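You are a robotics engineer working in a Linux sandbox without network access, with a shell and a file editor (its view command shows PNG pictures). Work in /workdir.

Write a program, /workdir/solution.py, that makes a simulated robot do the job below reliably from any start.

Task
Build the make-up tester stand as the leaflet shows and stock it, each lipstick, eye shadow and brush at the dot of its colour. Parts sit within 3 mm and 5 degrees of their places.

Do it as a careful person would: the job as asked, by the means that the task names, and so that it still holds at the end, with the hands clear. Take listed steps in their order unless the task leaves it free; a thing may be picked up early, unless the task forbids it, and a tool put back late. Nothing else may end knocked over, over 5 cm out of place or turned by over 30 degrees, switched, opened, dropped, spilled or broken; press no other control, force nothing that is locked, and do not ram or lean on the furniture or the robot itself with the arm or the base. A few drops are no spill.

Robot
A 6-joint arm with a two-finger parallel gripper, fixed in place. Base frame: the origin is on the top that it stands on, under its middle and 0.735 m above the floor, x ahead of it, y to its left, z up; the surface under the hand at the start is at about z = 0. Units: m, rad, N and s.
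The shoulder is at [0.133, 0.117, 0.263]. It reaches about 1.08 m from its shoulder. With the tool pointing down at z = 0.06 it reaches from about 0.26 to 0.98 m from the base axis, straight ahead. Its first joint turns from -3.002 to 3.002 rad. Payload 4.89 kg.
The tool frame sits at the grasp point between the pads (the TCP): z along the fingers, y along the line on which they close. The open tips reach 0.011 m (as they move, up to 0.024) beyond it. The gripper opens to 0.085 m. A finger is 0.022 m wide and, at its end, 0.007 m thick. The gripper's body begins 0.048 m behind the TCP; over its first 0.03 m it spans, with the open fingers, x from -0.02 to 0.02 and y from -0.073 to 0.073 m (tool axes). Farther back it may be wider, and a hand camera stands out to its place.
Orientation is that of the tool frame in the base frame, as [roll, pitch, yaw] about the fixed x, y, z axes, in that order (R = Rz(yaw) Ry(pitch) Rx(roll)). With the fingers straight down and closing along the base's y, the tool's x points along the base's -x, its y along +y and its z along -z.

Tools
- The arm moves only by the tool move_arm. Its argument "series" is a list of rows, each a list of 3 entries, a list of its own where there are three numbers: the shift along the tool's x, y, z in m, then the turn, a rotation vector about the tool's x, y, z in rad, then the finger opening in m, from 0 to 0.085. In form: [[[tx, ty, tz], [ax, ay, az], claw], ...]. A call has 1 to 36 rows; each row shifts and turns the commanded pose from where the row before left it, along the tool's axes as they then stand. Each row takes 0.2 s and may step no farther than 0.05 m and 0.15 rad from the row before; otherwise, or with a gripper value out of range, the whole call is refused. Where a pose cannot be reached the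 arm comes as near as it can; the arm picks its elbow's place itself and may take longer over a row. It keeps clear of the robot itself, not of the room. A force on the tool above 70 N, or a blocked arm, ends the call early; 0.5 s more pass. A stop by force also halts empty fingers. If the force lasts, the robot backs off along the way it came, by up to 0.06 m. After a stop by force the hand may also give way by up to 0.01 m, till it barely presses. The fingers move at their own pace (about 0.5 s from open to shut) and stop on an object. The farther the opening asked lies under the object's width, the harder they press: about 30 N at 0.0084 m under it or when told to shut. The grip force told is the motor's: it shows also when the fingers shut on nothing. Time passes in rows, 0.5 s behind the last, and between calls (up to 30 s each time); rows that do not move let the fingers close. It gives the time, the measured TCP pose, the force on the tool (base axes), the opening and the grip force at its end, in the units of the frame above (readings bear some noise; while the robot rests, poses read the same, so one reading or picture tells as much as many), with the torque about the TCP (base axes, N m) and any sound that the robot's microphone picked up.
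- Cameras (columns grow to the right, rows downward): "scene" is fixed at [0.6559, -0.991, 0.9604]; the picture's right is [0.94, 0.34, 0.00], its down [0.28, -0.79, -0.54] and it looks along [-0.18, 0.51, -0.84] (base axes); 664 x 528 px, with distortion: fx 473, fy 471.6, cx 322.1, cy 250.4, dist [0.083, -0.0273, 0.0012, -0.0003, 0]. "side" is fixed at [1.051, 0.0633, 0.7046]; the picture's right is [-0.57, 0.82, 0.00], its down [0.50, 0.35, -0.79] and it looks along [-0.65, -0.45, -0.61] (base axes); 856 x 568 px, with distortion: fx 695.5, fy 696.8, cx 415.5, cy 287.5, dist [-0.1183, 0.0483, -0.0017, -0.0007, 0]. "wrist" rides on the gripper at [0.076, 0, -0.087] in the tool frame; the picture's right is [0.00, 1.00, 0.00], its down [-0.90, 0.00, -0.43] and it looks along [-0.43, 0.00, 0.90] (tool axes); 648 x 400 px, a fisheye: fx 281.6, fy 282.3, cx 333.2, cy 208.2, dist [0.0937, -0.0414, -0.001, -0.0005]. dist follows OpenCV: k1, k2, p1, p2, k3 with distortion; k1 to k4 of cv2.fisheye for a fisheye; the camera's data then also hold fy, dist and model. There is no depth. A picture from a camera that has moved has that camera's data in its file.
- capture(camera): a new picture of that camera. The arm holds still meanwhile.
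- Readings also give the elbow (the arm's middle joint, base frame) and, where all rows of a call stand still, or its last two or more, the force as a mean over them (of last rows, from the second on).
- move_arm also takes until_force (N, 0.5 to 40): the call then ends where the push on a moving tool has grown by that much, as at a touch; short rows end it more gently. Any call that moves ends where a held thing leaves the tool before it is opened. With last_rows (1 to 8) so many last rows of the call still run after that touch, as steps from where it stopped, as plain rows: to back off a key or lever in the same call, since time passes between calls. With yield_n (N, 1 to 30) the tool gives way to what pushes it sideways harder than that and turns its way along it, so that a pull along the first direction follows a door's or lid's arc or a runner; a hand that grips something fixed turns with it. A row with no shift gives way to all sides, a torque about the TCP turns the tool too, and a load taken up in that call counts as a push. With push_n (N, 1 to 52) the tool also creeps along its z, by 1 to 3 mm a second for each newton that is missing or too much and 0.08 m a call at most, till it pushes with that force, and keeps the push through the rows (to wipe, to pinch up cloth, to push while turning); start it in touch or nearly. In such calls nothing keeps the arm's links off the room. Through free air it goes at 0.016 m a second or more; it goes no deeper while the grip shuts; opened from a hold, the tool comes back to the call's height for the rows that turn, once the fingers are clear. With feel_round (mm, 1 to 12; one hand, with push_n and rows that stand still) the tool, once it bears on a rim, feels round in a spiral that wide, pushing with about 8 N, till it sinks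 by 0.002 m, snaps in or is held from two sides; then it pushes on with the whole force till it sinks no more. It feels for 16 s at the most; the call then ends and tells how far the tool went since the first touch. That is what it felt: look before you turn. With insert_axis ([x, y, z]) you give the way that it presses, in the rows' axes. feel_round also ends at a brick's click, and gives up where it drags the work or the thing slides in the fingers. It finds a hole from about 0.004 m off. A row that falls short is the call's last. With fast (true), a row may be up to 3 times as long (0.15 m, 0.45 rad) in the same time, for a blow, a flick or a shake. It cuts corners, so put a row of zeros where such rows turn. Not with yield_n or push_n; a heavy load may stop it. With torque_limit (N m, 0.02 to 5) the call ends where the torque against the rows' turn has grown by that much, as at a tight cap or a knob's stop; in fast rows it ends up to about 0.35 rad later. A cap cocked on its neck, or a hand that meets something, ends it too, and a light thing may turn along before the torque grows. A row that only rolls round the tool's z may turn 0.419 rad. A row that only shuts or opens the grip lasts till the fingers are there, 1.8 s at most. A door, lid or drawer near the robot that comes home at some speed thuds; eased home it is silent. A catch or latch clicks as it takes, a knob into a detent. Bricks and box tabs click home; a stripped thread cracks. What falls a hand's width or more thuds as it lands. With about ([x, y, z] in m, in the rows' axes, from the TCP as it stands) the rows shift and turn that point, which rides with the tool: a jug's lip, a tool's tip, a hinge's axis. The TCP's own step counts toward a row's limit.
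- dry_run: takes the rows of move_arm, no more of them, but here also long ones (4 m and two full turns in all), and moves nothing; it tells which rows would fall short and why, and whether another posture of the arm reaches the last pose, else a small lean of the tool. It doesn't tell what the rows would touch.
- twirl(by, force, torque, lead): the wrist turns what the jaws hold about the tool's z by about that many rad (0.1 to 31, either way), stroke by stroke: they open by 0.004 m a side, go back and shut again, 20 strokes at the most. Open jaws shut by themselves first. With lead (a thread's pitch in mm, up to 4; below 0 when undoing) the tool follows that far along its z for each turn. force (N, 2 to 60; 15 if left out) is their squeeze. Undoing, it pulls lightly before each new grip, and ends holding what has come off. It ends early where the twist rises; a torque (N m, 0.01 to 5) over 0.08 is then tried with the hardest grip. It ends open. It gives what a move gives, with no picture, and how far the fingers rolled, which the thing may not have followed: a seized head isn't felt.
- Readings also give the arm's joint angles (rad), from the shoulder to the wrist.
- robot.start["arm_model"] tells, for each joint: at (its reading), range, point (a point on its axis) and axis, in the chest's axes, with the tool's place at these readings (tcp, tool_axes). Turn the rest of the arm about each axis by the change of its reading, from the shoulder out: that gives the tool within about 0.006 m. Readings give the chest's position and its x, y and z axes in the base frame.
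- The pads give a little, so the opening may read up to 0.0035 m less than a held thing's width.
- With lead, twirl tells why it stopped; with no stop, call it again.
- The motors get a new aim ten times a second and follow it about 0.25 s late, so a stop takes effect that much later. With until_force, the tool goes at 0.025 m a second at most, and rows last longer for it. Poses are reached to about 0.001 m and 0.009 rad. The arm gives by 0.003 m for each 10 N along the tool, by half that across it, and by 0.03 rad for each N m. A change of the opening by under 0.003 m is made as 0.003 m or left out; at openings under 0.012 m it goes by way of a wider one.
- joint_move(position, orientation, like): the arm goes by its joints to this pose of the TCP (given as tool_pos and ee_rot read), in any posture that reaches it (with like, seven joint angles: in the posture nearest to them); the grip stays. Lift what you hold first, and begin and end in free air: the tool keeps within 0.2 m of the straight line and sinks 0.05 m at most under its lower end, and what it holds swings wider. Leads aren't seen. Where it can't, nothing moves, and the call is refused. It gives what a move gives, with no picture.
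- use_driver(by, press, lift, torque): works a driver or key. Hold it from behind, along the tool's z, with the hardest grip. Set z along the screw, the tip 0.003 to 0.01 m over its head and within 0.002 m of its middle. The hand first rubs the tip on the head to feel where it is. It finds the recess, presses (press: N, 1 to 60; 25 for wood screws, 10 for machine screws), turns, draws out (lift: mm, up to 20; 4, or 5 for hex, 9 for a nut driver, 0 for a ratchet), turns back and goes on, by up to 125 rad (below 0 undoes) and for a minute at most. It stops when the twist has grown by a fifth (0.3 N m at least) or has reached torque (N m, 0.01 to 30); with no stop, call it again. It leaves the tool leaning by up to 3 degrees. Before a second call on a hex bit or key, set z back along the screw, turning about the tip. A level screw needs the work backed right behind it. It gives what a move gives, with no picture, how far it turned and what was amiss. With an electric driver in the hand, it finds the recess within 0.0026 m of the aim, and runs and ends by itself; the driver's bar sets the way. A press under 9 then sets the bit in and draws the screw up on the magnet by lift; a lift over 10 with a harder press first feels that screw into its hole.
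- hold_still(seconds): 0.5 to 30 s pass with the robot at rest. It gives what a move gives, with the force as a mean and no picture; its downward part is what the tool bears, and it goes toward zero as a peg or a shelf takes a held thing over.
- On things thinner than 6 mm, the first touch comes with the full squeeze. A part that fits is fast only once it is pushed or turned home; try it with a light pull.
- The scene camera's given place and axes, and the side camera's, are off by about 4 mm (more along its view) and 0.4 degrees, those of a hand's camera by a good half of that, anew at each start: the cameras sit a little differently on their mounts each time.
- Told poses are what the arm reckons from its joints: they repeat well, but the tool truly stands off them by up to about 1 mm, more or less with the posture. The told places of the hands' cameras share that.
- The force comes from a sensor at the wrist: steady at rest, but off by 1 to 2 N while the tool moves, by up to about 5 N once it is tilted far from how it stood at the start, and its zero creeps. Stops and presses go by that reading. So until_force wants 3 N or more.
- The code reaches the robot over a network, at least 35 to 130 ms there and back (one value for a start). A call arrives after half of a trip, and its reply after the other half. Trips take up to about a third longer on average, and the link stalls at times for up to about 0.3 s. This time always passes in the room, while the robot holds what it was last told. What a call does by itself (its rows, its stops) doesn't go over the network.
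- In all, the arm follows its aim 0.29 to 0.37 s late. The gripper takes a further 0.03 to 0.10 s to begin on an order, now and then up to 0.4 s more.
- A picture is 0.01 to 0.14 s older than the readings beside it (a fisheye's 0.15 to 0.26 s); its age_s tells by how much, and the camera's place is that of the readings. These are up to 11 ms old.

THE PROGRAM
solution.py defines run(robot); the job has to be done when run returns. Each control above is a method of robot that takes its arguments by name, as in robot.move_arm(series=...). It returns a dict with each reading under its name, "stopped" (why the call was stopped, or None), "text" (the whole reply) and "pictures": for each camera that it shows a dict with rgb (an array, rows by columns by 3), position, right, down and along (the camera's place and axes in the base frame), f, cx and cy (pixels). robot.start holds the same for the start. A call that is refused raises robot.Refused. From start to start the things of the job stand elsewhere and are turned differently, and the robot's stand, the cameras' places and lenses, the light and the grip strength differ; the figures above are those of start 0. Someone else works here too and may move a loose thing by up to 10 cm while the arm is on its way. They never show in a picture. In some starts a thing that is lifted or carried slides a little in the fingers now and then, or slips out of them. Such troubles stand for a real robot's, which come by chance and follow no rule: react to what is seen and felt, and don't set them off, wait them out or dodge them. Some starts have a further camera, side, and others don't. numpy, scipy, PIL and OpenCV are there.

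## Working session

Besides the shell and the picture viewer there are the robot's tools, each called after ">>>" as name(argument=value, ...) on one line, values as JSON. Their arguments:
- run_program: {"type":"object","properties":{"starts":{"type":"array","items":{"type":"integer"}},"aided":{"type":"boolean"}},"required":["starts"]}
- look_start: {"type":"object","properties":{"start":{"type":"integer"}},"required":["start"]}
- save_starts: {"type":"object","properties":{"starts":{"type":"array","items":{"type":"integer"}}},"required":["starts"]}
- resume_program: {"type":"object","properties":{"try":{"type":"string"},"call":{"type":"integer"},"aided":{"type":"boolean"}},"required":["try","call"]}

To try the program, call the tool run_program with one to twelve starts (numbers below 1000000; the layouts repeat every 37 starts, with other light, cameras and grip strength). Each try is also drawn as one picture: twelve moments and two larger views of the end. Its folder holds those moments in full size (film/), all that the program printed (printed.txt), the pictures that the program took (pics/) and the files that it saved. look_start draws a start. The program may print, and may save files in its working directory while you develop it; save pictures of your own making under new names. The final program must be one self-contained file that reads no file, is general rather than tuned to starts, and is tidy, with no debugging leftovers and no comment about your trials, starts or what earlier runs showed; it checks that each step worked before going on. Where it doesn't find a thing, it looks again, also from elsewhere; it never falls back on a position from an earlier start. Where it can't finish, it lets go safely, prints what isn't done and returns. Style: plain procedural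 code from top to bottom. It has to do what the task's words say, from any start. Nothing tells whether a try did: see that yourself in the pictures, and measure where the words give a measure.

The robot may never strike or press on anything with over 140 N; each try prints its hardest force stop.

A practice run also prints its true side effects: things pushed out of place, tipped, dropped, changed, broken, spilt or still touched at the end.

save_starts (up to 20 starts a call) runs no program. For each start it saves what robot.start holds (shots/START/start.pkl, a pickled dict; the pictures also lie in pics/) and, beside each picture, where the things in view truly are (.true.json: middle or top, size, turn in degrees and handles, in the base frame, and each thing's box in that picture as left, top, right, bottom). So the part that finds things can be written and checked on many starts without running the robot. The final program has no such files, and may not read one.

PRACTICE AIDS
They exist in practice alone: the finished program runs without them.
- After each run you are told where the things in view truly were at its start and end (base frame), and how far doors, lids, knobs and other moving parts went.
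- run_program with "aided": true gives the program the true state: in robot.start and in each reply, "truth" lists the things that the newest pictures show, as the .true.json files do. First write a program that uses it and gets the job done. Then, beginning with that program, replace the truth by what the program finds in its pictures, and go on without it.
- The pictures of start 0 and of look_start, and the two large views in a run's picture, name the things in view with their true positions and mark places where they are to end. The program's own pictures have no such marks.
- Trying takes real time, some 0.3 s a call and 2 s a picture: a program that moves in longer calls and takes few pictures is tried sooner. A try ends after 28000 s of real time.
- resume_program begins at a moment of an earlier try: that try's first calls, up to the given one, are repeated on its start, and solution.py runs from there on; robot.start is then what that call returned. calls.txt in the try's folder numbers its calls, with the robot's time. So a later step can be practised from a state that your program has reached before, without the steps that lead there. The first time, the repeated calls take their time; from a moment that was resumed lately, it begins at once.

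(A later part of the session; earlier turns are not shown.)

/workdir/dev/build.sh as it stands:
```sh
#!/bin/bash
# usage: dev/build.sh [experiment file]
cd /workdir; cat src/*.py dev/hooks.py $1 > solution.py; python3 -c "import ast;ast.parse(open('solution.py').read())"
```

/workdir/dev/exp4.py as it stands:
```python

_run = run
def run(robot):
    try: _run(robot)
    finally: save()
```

View /workdir/v/a.png

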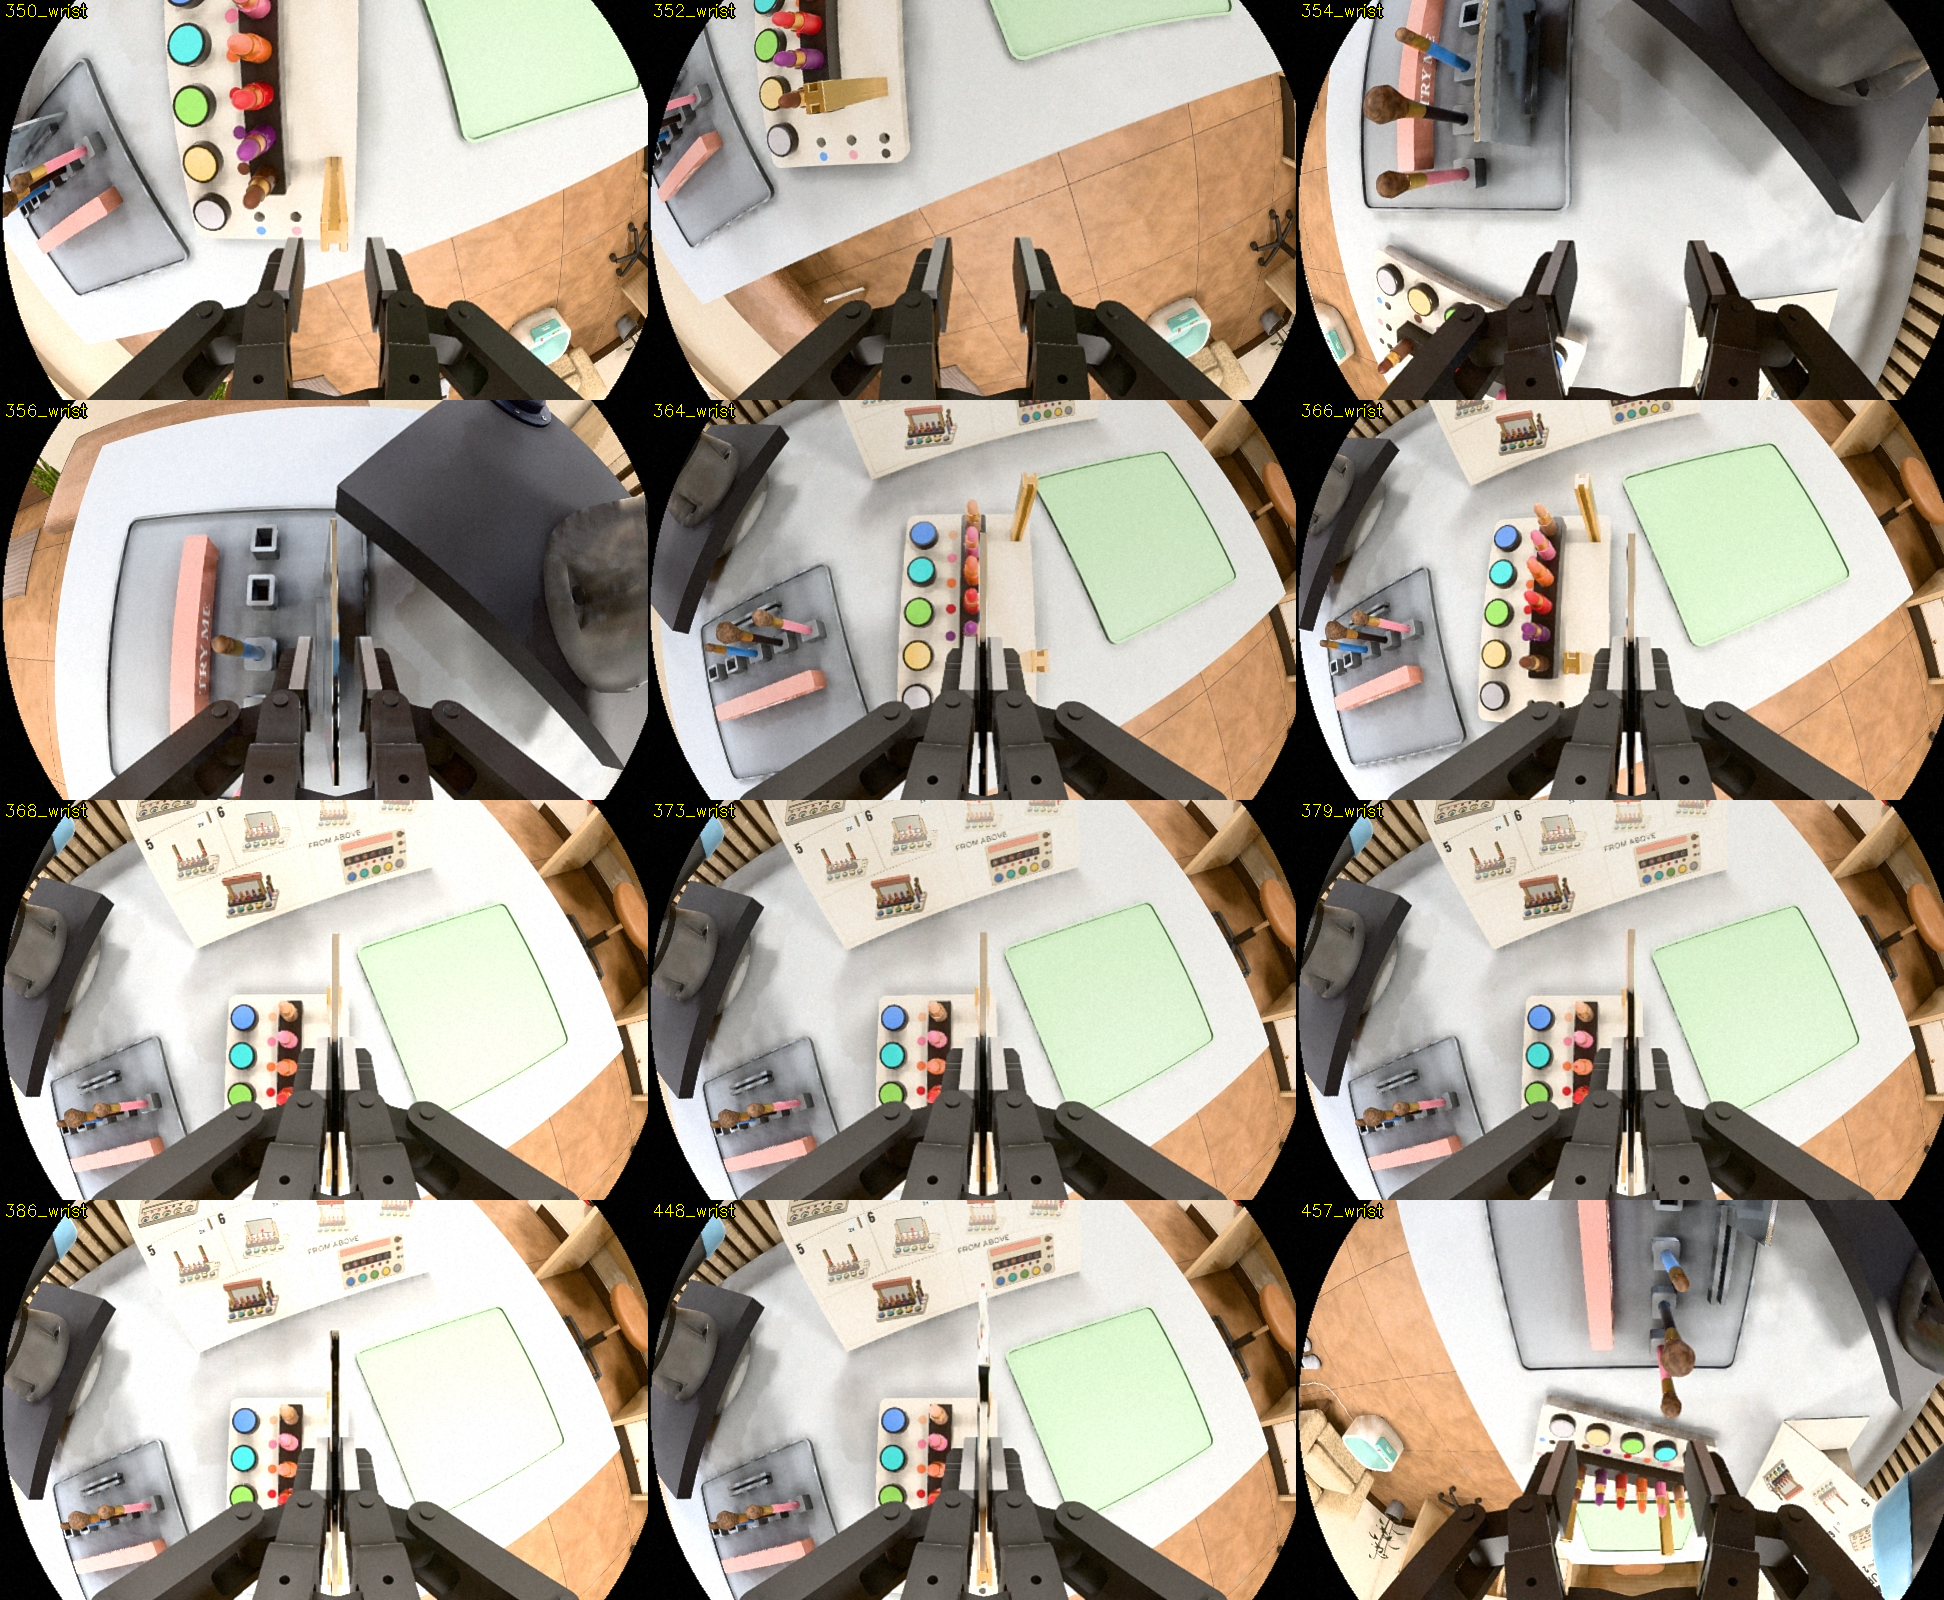

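```bash
cd /workdir && dev/build.sh dev/exp4.py && python3 - <<'E'
import glob,re
for s in range(149,161):
    L=[l.split() for l in open(f'runs/045_start{s}/calls.txt')]
    print(s,len(L),''.join('c' if l[3]=='capture' else '.' if l[3]=='move_arm' else 'J' for l in L)[300:])
E
```

```text
149 546 .c..c.c......c......c.c.c.c......c.....c.c.c.c......c.....c.c.c.c......c.c.c.....c.c.c.c......c.c.c.....c.c.c.c.c.c.c.c.c.c......c.c.c........c.....c.c.c.c.c.c.c.c.c.c.c.......c.....c.c.c.c......c.....c.c.c.c.c.c......c.....c.c.c.c.c.c.c.c.c.c.c.
150 739 ...c.c.c.c......c.c.c....c.....c.....c.....c......c.c.c.c.c.c.c.c.c......c.c...c.....c.......c.......c.......c.......c.......c.......c.......c.......c.......c.......c.......c.......c........c.ccc.c.c.c.c.c.c......c.c...c.....c.......c.......c.......c.......c.......c.......c.......c.......c.......c.......c.......c.......c........c.ccc.c.c.c..c.c......c.c.c.....c.c..c.c......c.......c.....c.c.c.c......c......c.c.c.c......c.....c.c.c.c.c.
151 481 .c.c.c.c......c.....c.c..c.c.......c.c.c.....c.c.c.c......c.c.c.....c.c..c.c......c......c.c.c.c......c.....c.c.c.c.c.c.c.c......c.....c.c.c.c........c.....c.c.c.c.c.c.c........c.c.
152 542 ccc.c.c.ccc.c.c.c.c.c......c......c.ccc.c.c.ccc.c.c.c.ccc.c.c.ccc.c.c.c.c.c..............c.ccc.c.c.c.c.c........c.......c.....c.c..c.c......c.c.c.....c.c.c.c......c.c.c.....c.c.c.c......c......c.c.c.c......c.....c.c.c.c.......c.....c.c.c.c.c.
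153 412 .c.c......c.c.c.....c.c.c.c......c.c.c.....c.c.c.c......c.....c.c.c.c.......c.....c.c..c.c......c.....c.c.c.c.c.
154 509 ....c.....c.c.c.c......c.c.c....c.....c.....c.....c.....c.....c.....c.....c.....c.....c.....c.....c.....c.......ccc.c.c.ccc.c.c.ccc.c.c.ccc.c.c.ccc.c.c.ccc.c.c.ccc.c.c.ccc.c.c.ccc.c.c.ccc.c.c.c.c.c........c.c.
155 422 ...c.....c.c.c.c......c.c.c.....c.c.c.c......c.c.c.....c.c.c.c......c.....c.c.c.c......c.....c.c.c.c......c.....c.c.c.c.c.
156 456 c.......c.....c.c.c.c......c.c.c.....c.c.c.c......c.c.c.....c.c.c.c.......c.....c.c.c.c.......c.....c.c.c.c.c.c.c.c......c.....c.c.c.c......c.....c.c.c.c.c.
157 521 .c.ccc.c.c.c.c.c......c......c.c.c.c......c.....c.c.c.c......c.....c.c.c.c......c.c.c.....c.c.c.c......c.c.c.....c.c.c.c......c......c.c.c.c.......c......c.c..c.c......c.....c.c.c.c.c.c.c........c.c........c.c........c.c.
158 465 .c.....c.c.c.c......c.....c.c.c.c......c.c.c.....c.c.c.c......c.c.c.....c.c..c.c......c.......c.....c.c.c.c......c.....c.c.c.c........c.....c.c.c.c.c.c.c........c.c.
159 440 ....c.....c.c.c.c......c.c.c.....c.c.c.c......c.c.c.....c.c..c.c.......c.....c.c.c.c......c.....c.c.c.c......c.....c.c.c.c.c.c.c........c.c.
160 554 .....c.c.c.c......c.....c.c.c.c.......cc.c.c.c..c.c.......cc.c.c.c..c.c......c.....c.c.c.c......c.c.c.....c.c.c.c......c.c.c.....c.c.c.c......c.....c.c.c.c.......c......c.c.c.c.c.c..c.c......c.....c.c.c.c.c.c..c.c......c.....c.c.c.c......c.....c.c.c.c.c.
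```

>>> run_program(starts=[154,150,149])

```text
start 154: the program ran to its end; ended at 929 s after 449 calls; force stops 0; side effects: none; picture: runs/046_start154/film.png
truly, at the start (base frame, m): tester stand base middle [0.527, -0.022, 0.012], turned -68.0 degrees; lipstick riser middle [0.351, -0.287, 0.018], turned 42.0 degrees; beige lipstick middle [0.711, 0.231, 0.04], turned 42.0 degrees; pink lipstick middle [0.674, 0.272, 0.04], turned 42.0 degrees; orange lipstick middle [0.76, 0.265, 0.04], turned 152.0 degrees; red lipstick middle [0.602, 0.208, 0.04], turned -82.0 degrees; purple lipstick middle [0.694, 0.191, 0.04], turned 99.0 degrees; brown lipstick middle [0.726, 0.35, 0.04], turned -171.0 degrees; blue eye shadow middle [0.823, 0.167, 0.013], turned 42.0 degrees; teal eye shadow middle [0.66, 0.122, 0.013], turned 118.0 degrees; green eye shadow middle [0.842, 0.237, 0.013], turned -179.0 degrees; yellow eye shadow middle [0.754, 0.078, 0.013], turned -169.0 degrees; grey eye shadow middle [0.747, 0.16, 0.013], turned -15.0 degrees; bronzer brush middle [0.309, -0.159, 0.071], turned 42.0 degrees; blush brush middle [0.346, -0.125, 0.067], turned 42.0 degrees; eye brush middle [0.272, -0.192, 0.062], turned 42.0 degrees
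truly, at the end (base frame, m): tester stand base middle [0.527, -0.022, 0.012], turned -68.0 degrees; lipstick riser middle [0.527, 0.001, 0.031], turned 112.0 degrees; beige lipstick middle [0.496, 0.077, 0.066], turned -41.0 degrees; pink lipstick middle [0.508, 0.047, 0.066], turned -26.0 degrees; orange lipstick middle [0.521, 0.015, 0.066], turned 79.0 degrees; red lipstick middle [0.533, -0.015, 0.066], turned -46.0 degrees; purple lipstick middle [0.544, -0.045, 0.066], turned 31.0 degrees; brown lipstick middle [0.557, -0.076, 0.066], turned 122.0 degrees; blue eye shadow middle [0.438, 0.052, 0.026], turned 19.0 degrees; teal eye shadow middle [0.456, 0.005, 0.026], turned -174.0 degrees; green eye shadow middle [0.476, -0.042, 0.026], turned 23.0 degrees; yellow eye shadow middle [0.494, -0.09, 0.026], turned -127.0 degrees; grey eye shadow middle [0.513, -0.137, 0.026], turned 22.0 degrees; bronzer brush middle [0.626, -0.102, 0.072], turned 19.0 degrees; blush brush middle [0.592, -0.115, 0.068], turned -101.0 degrees; eye brush middle [0.558, -0.128, 0.063], turned -83.0 degrees
The stand is built and stocked.

start 150: the program ran to its end; ended at 819 s after 421 calls; force stops 0; side effects: none; picture: runs/046_start150/film.png
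truly, at the start (base frame, m): tester stand base middle [0.374, -0.481, 0.012], turned 5.0 degrees; lipstick riser middle [0.471, -0.814, 0.018], turned 82.0 degrees; beige lipstick middle [0.34, -0.19, 0.04], turned 90.0 degrees; pink lipstick middle [0.269, -0.218, 0.04], turned -174.0 degrees; orange lipstick middle [0.345, -0.149, 0.04], turned -142.0 degrees; red lipstick middle [0.228, -0.298, 0.036], turned -135.0 degrees; purple lipstick middle [0.301, -0.295, 0.04], turned -20.0 degrees; brown lipstick middle [0.275, -0.156, 0.04], turned 18.0 degrees; blue eye shadow middle [0.486, -0.136, 0.013], turned 145.0 degrees; teal eye shadow middle [0.386, -0.289, 0.013], turned -75.0 degrees; green eye shadow middle [0.405, -0.11, 0.013], turned 90.0 degrees; yellow eye shadow middle [0.459, -0.271, 0.013], turned 96.0 degrees; grey eye shadow middle [0.428, -0.176, 0.013], turned -94.0 degrees; bronzer brush middle [0.356, -0.744, 0.071], turned 82.0 degrees; blush brush middle [0.363, -0.694, 0.067], turned 82.0 degrees; eye brush middle [0.35, -0.793, 0.062], turned 82.0 degrees
truly, at the end (base frame, m): tester stand base middle [0.374, -0.481, 0.012], turned 5.0 degrees; lipstick riser middle [0.35, -0.476, 0.031], turned -175.0 degrees; beige lipstick middle [0.269, -0.484, 0.066], turned 35.0 degrees; pink lipstick middle [0.301, -0.481, 0.066], turned -124.0 degrees; orange lipstick middle [0.334, -0.477, 0.066], turned -122.0 degrees; red lipstick middle [0.367, -0.475, 0.066], turned -85.0 degrees; purple lipstick middle [0.4, -0.471, 0.066], turned 1.0 degrees; brown lipstick middle [0.433, -0.469, 0.066], turned 69.0 degrees; blue eye shadow middle [0.277, -0.546, 0.026], turned 91.0 degrees; teal eye shadow middle [0.328, -0.542, 0.026], turned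 -85.0 degrees; green eye shadow middle [0.379, -0.538, 0.026], turned 50.0 degrees; yellow eye shadow middle [0.43, -0.533, 0.026], turned 71.0 degrees; grey eye shadow middle [0.48, -0.528, 0.026], turned -103.0 degrees; bronzer brush middle [0.478, -0.41, 0.072], turned 132.0 degrees; blush brush middle [0.48, -0.445, 0.068], turned 73.0 degrees; eye brush middle [0.484, -0.481, 0.063], turned -137.0 degrees
The stand is built and stocked.

start 149: the program ran to its end; ended at 1009 s after 477 calls; force stops 0; side effects: none; picture: runs/046_start149/film.png
truly, at the start (base frame, m): tester stand base middle [0.435, -0.449, 0.012], turned -91.0 degrees; lipstick riser middle [0.446, -0.755, 0.018], turned 93.0 degrees; beige lipstick middle [0.321, -0.168, 0.04], turned 43.0 degrees; pink lipstick middle [0.183, -0.136, 0.009], turned -88.0 degrees; orange lipstick middle [0.34, -0.07, 0.04], turned 90.0 degrees; red lipstick middle [0.264, -0.246, 0.04], turned -17.0 degrees; purple lipstick middle [0.307, -0.255, 0.04], turned 19.0 degrees; brown lipstick middle [0.266, -0.112, 0.04], turned 127.0 degrees; blue eye shadow middle [0.485, -0.102, 0.013], turned 50.0 degrees; teal eye shadow middle [0.397, -0.262, 0.013], turned 54.0 degrees; green eye shadow middle [0.405, -0.06, 0.013], turned 90.0 degrees; yellow eye shadow middle [0.463, -0.18, 0.013], turned 90.0 degrees; grey eye shadow middle [0.373, -0.132, 0.013], turned 74.0 degrees; bronzer brush middle [0.32, -0.707, 0.071], turned 93.0 degrees; blush brush middle [0.317, -0.657, 0.067], turned 93.0 degrees; eye brush middle [0.323, -0.757, 0.062], turned 93.0 degrees
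truly, at the end (base frame, m): tester stand base middle [0.435, -0.449, 0.012], turned -91.0 degrees; lipstick riser middle [0.444, -0.427, 0.031], turned 89.0 degrees; beige lipstick middle [0.446, -0.345, 0.066], turned -33.0 degrees; pink lipstick middle [0.164, -0.067, 0.009], turned -47.0 degrees; orange lipstick middle [0.444, -0.411, 0.066], turned 74.0 degrees; red lipstick middle [0.443, -0.444, 0.066], turned 87.0 degrees; purple lipstick middle [0.443, -0.478, 0.066], turned 122.0 degrees; brown lipstick middle [0.442, -0.51, 0.066], turned 51.0 degrees; blue eye shadow middle [0.485, -0.102, 0.013], turned 50.0 degrees; teal eye shadow middle [0.397, -0.262, 0.013], turned 55.0 degrees; green eye shadow middle [0.405, -0.06, 0.013], turned 90.0 degrees; yellow eye shadow middle [0.463, -0.18, 0.013], turned 90.0 degrees; grey eye shadow middle [0.373, -0.132, 0.013], turned 74.0 degrees; bronzer brush middle [0.32, -0.707, 0.071], turned 93.0 degrees; blush brush middle [0.317, -0.657, 0.067], turned 93.0 degrees; eye brush middle [0.323, -0.757, 0.062], turned 93.0 degrees
Stopped: a step of the leaflet could not be finished
Not done: pink lipstick, blue eye shadow, teal eye shadow, green eye shadow, yellow eye shadow, grey eye shadow, left post, right post, mirror, header, eye brush, blush brush, bronzer brush
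```

```bash
cd /workdir && grep -v -E ' (host|costs) ' runs/046_start149/notes.txt | awk '/===== beige/{f=1} f' | cut -c1-210 | grep -v -E ' sight (?!pink)' | awk '{ if ($2=="confirm" && $3!="pink") next; print }' | head -150
```

```text
 129.3 ===== beige lipstick
 139.4 plan beige lipstick 0.3176 0.0 [0.0, 0.0, 43.3934] 0.032 at [320.957, -168.7006, 3.4602] [0.001, 0.0002]
 147.6 grip None [0.0993, 0.2931, 0.2536] 0.018 18.7 [-0.3, 0.3, 0.8]
 149.6 lifted 0.018 -0.4
 154.3 hold [0.26, -0.31, 0.01, -0.03, 0.06, -0.0, 0.6, 0.43] [-0.1, -0.3, 0.01, -0.01, 0.64, -0.0, 0.62, 0.45]
 159.7 touch 4 True [0.3036, -0.1434, -0.421] [0.0, -0.1, 1.4] [-0.02, -0.03, 0.01]
 167.2 sits? beige lipstick [-0.0377, 0.0759, 0.037] 0.2239 0.854 0.5918 0.4771
 167.2 ===== pink lipstick
 167.2 detour False
 167.2 no plan
 167.2 visit [0.1842, -0.1363, 0.0]
 183.9 sight pink lipstick [0.1911, -0.141, 0.0391] 1.0 0.3835 0.1274 0.2154 0.2154
 183.9 sight pink lipstick [0.2084, -0.1366, 0.0386] 1.0 0.3102 0.3625 0.2518 0.2518
 183.9 sight pink lipstick [0.1843, -0.1363, 0.0097] 0.0004 0.5976 0.5767 0.7749 0.757
 183.9 sight pink lipstick [0.1843, -0.1363, 0.0097] 0.0005 0.5448 0.5767 0.7725 0.7546
 183.9 sight pink lipstick [0.2037, -0.1376, 0.0098] 0.0017 0.4213 0.3264 0.422 0.422
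 183.9 detour False
 183.9 no plan
 183.9 visit [0.1845, -0.1362, 0.0]
 200.7 sight pink lipstick [0.1877, -0.1368, 0.0385] 1.0 0.4027 0.3544 0.1862 0.1858
 200.7 sight pink lipstick [0.2107, -0.1383, 0.0394] 1.0 0.3605 0.4193 0.2796 0.2796
 200.7 sight pink lipstick [0.1658, -0.1387, 0.0378] 1.0 0.3299 0.2741 0.1626 0.1626
 200.7 sight pink lipstick [0.1839, -0.1365, 0.0096] 0.0028 0.6312 0.6959 0.745 0.745
 200.7 sight pink lipstick [0.1787, -0.1365, 0.0101] 0.0015 0.4786 0.4501 0.424 0.4191
 200.7 sight pink lipstick [0.2036, -0.1378, 0.0106] 0.0018 0.4359 0.3774 0.4029 0.4029
 200.7 detour False
 200.7 no plan
 200.7 visit [0.1841, -0.1364, 0.0]
 214.6 sight pink lipstick [0.1881, -0.137, 0.039] 1.0 0.379 0.3506 0.1967 0.1967
 214.6 sight pink lipstick [0.2102, -0.1381, 0.0388] 1.0 0.3278 0.4112 0.285 0.285
 214.6 sight pink lipstick [0.1653, -0.1386, 0.0374] 1.0 0.3194 0.2854 0.1809 0.1809
 214.6 sight pink lipstick [0.184, -0.1364, 0.0097] 0.0058 0.602 0.647 0.7599 0.7599
 214.6 sight pink lipstick [0.2037, -0.1378, 0.0101] 0.0015 0.4488 0.3659 0.4177 0.4177
 214.6 detour False
 214.6 no plan
 214.6 visit [0.1844, -0.1361, 0.0]
 230.3 sight pink lipstick [0.1878, -0.1369, 0.0391] 1.0 0.3764 0.3525 0.1929 0.1929
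 230.3 sight pink lipstick [0.2106, -0.1382, 0.0394] 1.0 0.331 0.4136 0.2621 0.2621
 230.3 sight pink lipstick [0.1839, -0.1364, 0.0092] 0.0039 0.5884 0.6251 0.7913 0.7913
 230.3 sight pink lipstick [0.1787, -0.1364, 0.0094] 0.0012 0.4536 0.4211 0.455 0.4498
 230.3 sight pink lipstick [0.2036, -0.1378, 0.0097] 0.0014 0.4272 0.3528 0.3873 0.3873
 230.3 detour False
 230.3 no plan
 230.3 visit [0.1843, -0.1364, 0.0]
 244.4 sight pink lipstick [0.1879, -0.1374, 0.0395] 1.0 0.3913 0.3585 0.2122 0.2122
 244.4 sight pink lipstick [0.1644, -0.1374, 0.0379] 1.0 0.3317 0.2969 0.1888 0.1888
 244.4 sight pink lipstick [0.211, -0.1384, 0.0392] 1.0 0.3309 0.4027 0.258 0.258
 244.4 sight pink lipstick [0.1839, -0.1364, 0.0094] 0.0049 0.6153 0.6747 0.7871 0.7871
 244.4 sight pink lipstick [0.1789, -0.1364, 0.0096] 0.0017 0.4654 0.4368 0.4727 0.4673
 244.4 sight pink lipstick [0.2039, -0.1378, 0.0099] 0.001 0.4304 0.3637 0.4155 0.4155
 244.4 detour False
 244.4 no plan
 244.4 ===== orange lipstick
 257.1 plan orange lipstick 0.3291 15.0 [3.8483, -1.0312, 42.8689] 0.032 at [339.8171, -70.6296, 3.693] [0.0012, 0.0013]
 265.5 grip None [-0.464, 0.2244, 0.0389] 0.0177 18.2 [0.0, 0.0, 0.4]
 267.4 lifted 0.0177 -0.8
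 273.0 hold [0.2, -0.34, 0.01, -0.0, 0.04, 0.0, 0.55, 0.39] [-0.06, -0.28, 0.03, 0.03, 0.36, 0.0, 0.62, 0.44]
 278.4 touch 4 True [-0.0866, -0.1278, -0.0108] [0.6, -0.1, 1.6] [-0.03, 0.04, 0.05]
 285.7 sits? orange lipstick [-0.2598, 0.2408, 0.3437] 0.1752 0.7123 0.5016 0.4191
 285.7 ===== red lipstick
 300.7 plan red lipstick 0.308 15.0 [3.8483, -1.0312, 42.8689] 0.032 at [263.0117, -246.5491, 3.8866] [0.0055, 0.0019]
 308.9 grip None [0.276, 0.3357, -0.1408] 0.018 19.0 [-0.2, -0.2, 0.7]
 310.8 lifted 0.018 -0.7
 316.6 hold [-0.58, -0.04, -0.0, 0.07, 0.03, 0.0, 0.64, 0.43] [-0.76, -0.05, -0.03, 0.06, 0.43, 0.0, 0.64, 0.43]
 322.0 touch 4 True [-0.9587, 0.3082, 0.1617] [-0.4, 0.0, 1.8] [-0.02, -0.07, 0.02]
 329.6 sits? red lipstick [0.0695, -0.2158, 0.4015] 0.0906 0.6824 0.6555 0.4628
 329.6 ===== purple lipstick
 340.6 plan purple lipstick 0.1392 0.0 [0.0, 0.0, 43.3934] 0.032 at [306.391, -255.6719, 3.7049] [0.0019, 0.0023]
 348.9 grip None [0.0265, -0.3952, 0.397] 0.0177 18.4 [-0.5, -0.3, 0.5]
 350.8 lifted 0.0177 -0.9
 356.8 hold [-0.62, -0.04, 0.01, 0.03, 0.07, -0.0, 0.58, 0.41] [-0.94, -0.03, -0.0, 0.01, 0.5, -0.0, 0.6, 0.42]
 362.1 touch 4 True [-0.8894, -0.019, 0.21] [0.1, 0.0, 1.2] [-0.02, -0.01, 0.01]
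 369.9 sits? purple lipstick [-0.3456, -0.739, -1.4166] 0.2356 0.5649 0.6244 0.5033
 369.9 ===== brown lipstick
 379.8 plan brown lipstick 0.557 15.0 [3.4503, -1.992, 42.8689] 0.032 at [265.8702, -112.4722, 3.4337] [0.0001, -0.001]
 388.1 grip None [-0.5885, 0.3437, -0.0539] 0.018 18.7 [-0.1, 0.0, 0.4]
 390.0 lifted 0.018 -0.9
 396.5 hold [-0.09, -0.39, 0.01, -0.04, 0.06, 0.0, 0.49, 0.4] [-0.45, -0.33, 0.04, 0.0, 0.46, -0.0, 0.57, 0.42]
 401.9 touch 4 True [0.4793, 0.5666, -0.1582] [-0.6, 0.4, 1.5] [-0.05, -0.06, 0.01]
 410.0 sits? brown lipstick [0.4432, -0.0718, -0.4224] 0.0894 0.8366 0.5199 0.4284
 410.0 ===== pink lipstick
 410.0 visit [0.1842, -0.1361, 0.0]
 427.8 sight pink lipstick [0.191, -0.1411, 0.0386] 1.0 0.3993 0.1558 0.2349 0.2343
 427.8 sight pink lipstick [0.1613, -0.1387, 0.0376] 1.0 0.3571 0.3711 0.1262 0.1232
 427.8 sight pink lipstick [0.2082, -0.1392, 0.0383] 1.0 0.3213 0.4097 0.2402 0.2402
 427.8 sight pink lipstick [0.1843, -0.1365, 0.0107] -0.0007 0.628 0.6481 0.8247 0.8056
 427.8 sight pink lipstick [0.1843, -0.1365, 0.0107] -0.0008 0.5699 0.648 0.8294 0.8102
 427.8 sight pink lipstick [0.1922, -0.1367, 0.011] 0.0003 0.4281 0.4473 0.3139 0.3139
 439.2 confirm pink lipstick [1.3996, 1.4696, -0.0001] 0.6218 0.7596 0.7596
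 444.2 confirm pink lipstick [1.88, -4.6154, 0.0] 0.1341 0.0475 0.0475
 444.2 visit [0.1857, -0.1351, 0.0]
 459.8 sight pink lipstick [0.1767, -0.0705, 0.0384] 1.0 0.3444 0.1259 0.199 0.199
 459.8 sight pink lipstick [0.183, -0.0505, 0.0384] 1.0 0.2389 0.1445 0.2025 0.2025
 459.8 sight pink lipstick [0.1646, -0.0669, 0.0088] 0.0037 0.5967 0.6861 0.8185 0.7348
 459.8 sight pink lipstick [0.1541, -0.0763, 0.0096] 0.0007 0.4005 0.4908 0.3891 0.2932
 459.8 detour False
 459.8 no plan
 459.8 visit [0.2833, -0.6358, 0.0]
 473.8 visit [0.4819, -0.4362, 0.0]
 488.5 visit [0.2519, -0.4341, 0.0]
 500.2 visit [0.4798, -0.6612, 0.0]
 509.9 sight pink lipstick [0.2558, -0.6766, 0.0108] 0.0001 0.4193 0.1507 0.1889 0.0412
 509.9 sight pink lipstick [0.2606, -0.6761, 0.011] -0.0003 0.4008 0.1523 0.2236 0.0596
 509.9 visit [0.2848, -0.6271, 0.0]
 522.9 sight pink lipstick [0.4163, -0.4188, 0.0592] 0.9998 0.1602 0.2212 0.2505 0.2349
 522.9 sight pink lipstick [0.4182, -0.4461, 0.0597] 0.9999 0.1549 0.1676 0.2812 0.2743
 522.9 sight pink lipstick [0.4181, -0.4154, 0.0265] 0.0094 0.3023 0.3175 0.3446 0.3222
 522.9 sight pink lipstick [0.418, -0.4066, 0.0269] -0.0044 0.2732 0.4362 0.3814 0.3652
 522.9 sight pink lipstick [0.4181, -0.3853, 0.0287] 0.0224 0.2418 0.3701 0.306 0.2815
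 522.9 sight pink lipstick [0.4163, -0.4485, 0.0311] 0.0092 0.2274 0.2944 0.2649 0.2578
 522.9 sight pink lipstick [0.416, -0.4707, 0.0266] 0.0235 0.2265 0.3743 0.3134 0.2968
 522.9 visit [0.4819, -0.4362, 0.0]
 538.5 sight pink lipstick [0.4214, -0.4126, 0.0326] 0.0044 0.2816 0.2775 0.174 0.0929
 538.5 sight pink lipstick [0.4222, -0.4034, 0.0322] -0.0045 0.2247 0.4212 0.1295 0.0655
 538.5 sight pink lipstick [0.607, -0.5021, 0.0102] 0.0042 0.2132 0.1021 0.2716 0.2716
 538.5 sight pink lipstick [0.6077, -0.3588, 0.0088] -0.0085 0.2079 0.1065 0.2736 0.2201
 538.5 visit [0.2519, -0.4341, 0.0]
 548.9 sight pink lipstick [0.4026, -0.4521, 0.0613] 0.9998 0.1515 0.077 0.2159 0.1523
 548.9 sight pink lipstick [0.4155, -0.4101, 0.0306] 0.0012 0.2596 0.3131 0.3054 0.1402
 548.9 sight pink lipstick [0.41, -0.3559, 0.0316] 0.0002 0.207 0.2956 0.2165 0.0738
 548.9 sight pink lipstick [0.4143, -0.4203, 0.0312] 0.0013 0.2356 0.3564 0.3059 0.1592
 548.9 sight pink lipstick [0.4136, -0.4452, 0.0322] 0.0056 0.2327 0.2479 0.3063 0.1923
 548.9 sight pink lipstick [0.4132, -0.4661, 0.0316] 0.0129 0.2205 0.3316 0.3279 0.2112
 548.9 sight pink lipstick [0.4455, -0.5428, 0.0303] -0.0064 0.1996 0.4162 0.1423 0.0721
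 548.9 visit [0.4798, -0.6612, 0.0]
 559.0 sight pink lipstick [0.2642, -0.6747, 0.0108] -0.0046 0.4285 0.1575 0.1653 0.0404
 559.0 sight pink lipstick [0.2578, -0.676, 0.0111] 0.0009 0.3969 0.1236 0.2113 0.0465
 559.0 sight pink lipstick [0.6064, -0.6552, 0.0115] 0.0024 0.2287 0.0951 0.2251 0.2251
 559.0 sight pink lipstick [0.6058, -0.395, 0.0117] 0.0079 0.2075 0.2063 0.2643 0.1695
 559.0 sight pink lipstick [0.6061, -0.4262, 0.0116] 0.0088 0.1952 0.2333 0.2595 0.173
 559.0 visit [0.484, -0.2112, 0.0]
 575.8 sight pink lipstick [0.4253, -0.3651, 0.0589] 0.9998 0.1741 0.197 0.1999 0.0979
 575.8 sight pink lipstick [0.4324, -0.4097, 0.0588] 1.0 0.1333 0.2569 0.1429 0.0224
 575.8 sight pink lipstick [0.4274, -0.3918, 0.0318] 0.0031 0.3644 0.5408 0.2265 0.059
 575.8 sight pink lipstick [0.4262, -0.4087, 0.0312] -0.0026 0.229 0.3333 0.2528 0.0457
 575.8 sight pink lipstick [0.4252, -0.3691, 0.0311] -0.0053 0.1882 0.2731 0.2243 0.0776
 575.8 sight pink lipstick [0.61, -0.096, 0.0073] 0.0049 0.1234 0.227 0.2457 0.1525
 575.8 sight pink lipstick [0.4213, -0.3931, 0.0313] 0.0016 0.3065 0.3687 0.1635 0.0566
 575.8 sight pink lipstick [0.4215, -0.4055, 0.0309] -0.0104 0.273 0.2825 0.2272 0.0664
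 575.8 sight pink lipstick [0.4201, -0.4501, 0.0313] -0.0018 0.2569 1.0 0.261 0.0356
 575.8 sight pink lipstick [0.421, -0.393, 0.0315] 0.004 0.236 0.5108 0.2386 0.0783
 575.8 visit [0.254, -0.2091, 0.0]
 592.1 sight pink lipstick [0.1664, -0.076, 0.0356] 0.9999 0.2364 0.1169 0.1902 0.1374
 592.1 sight pink lipstick [0.1423, -0.0849, 0.0389] 0.9999 0.2196 0.4416 0.3336 0.0664
 592.1 sight pink lipstick [0.1816, -0.0665, 0.0376] 0.9998 0.1845 0.0976 0.2247 0.1589
 592.1 sight pink lipstick [0.1641, -0.0666, 0.0079] 0.0119 0.578 0.634 0.7532 0.4899
 592.1 sight pink lipstick [0.1619, -0.0697, 0.0092] 0.0178 0.3825 0.4867 0.371 0.2622
 592.1 sight pink lipstick [0.1407, -0.0884, 0.0094] -0.0251 0.283 0.643 0.5306 0.2684
 592.1 sight pink lipstick [0.4168, -0.3951, 0.0296] 0.0137 0.2698 0.5028 0.3303 0.3025
 592.1 sight pink lipstick [0.4181, -0.3516, 0.0291] 0.0003 0.2671 0.4933 0.2797 0.2062grep: warning: ? at start of expression
```

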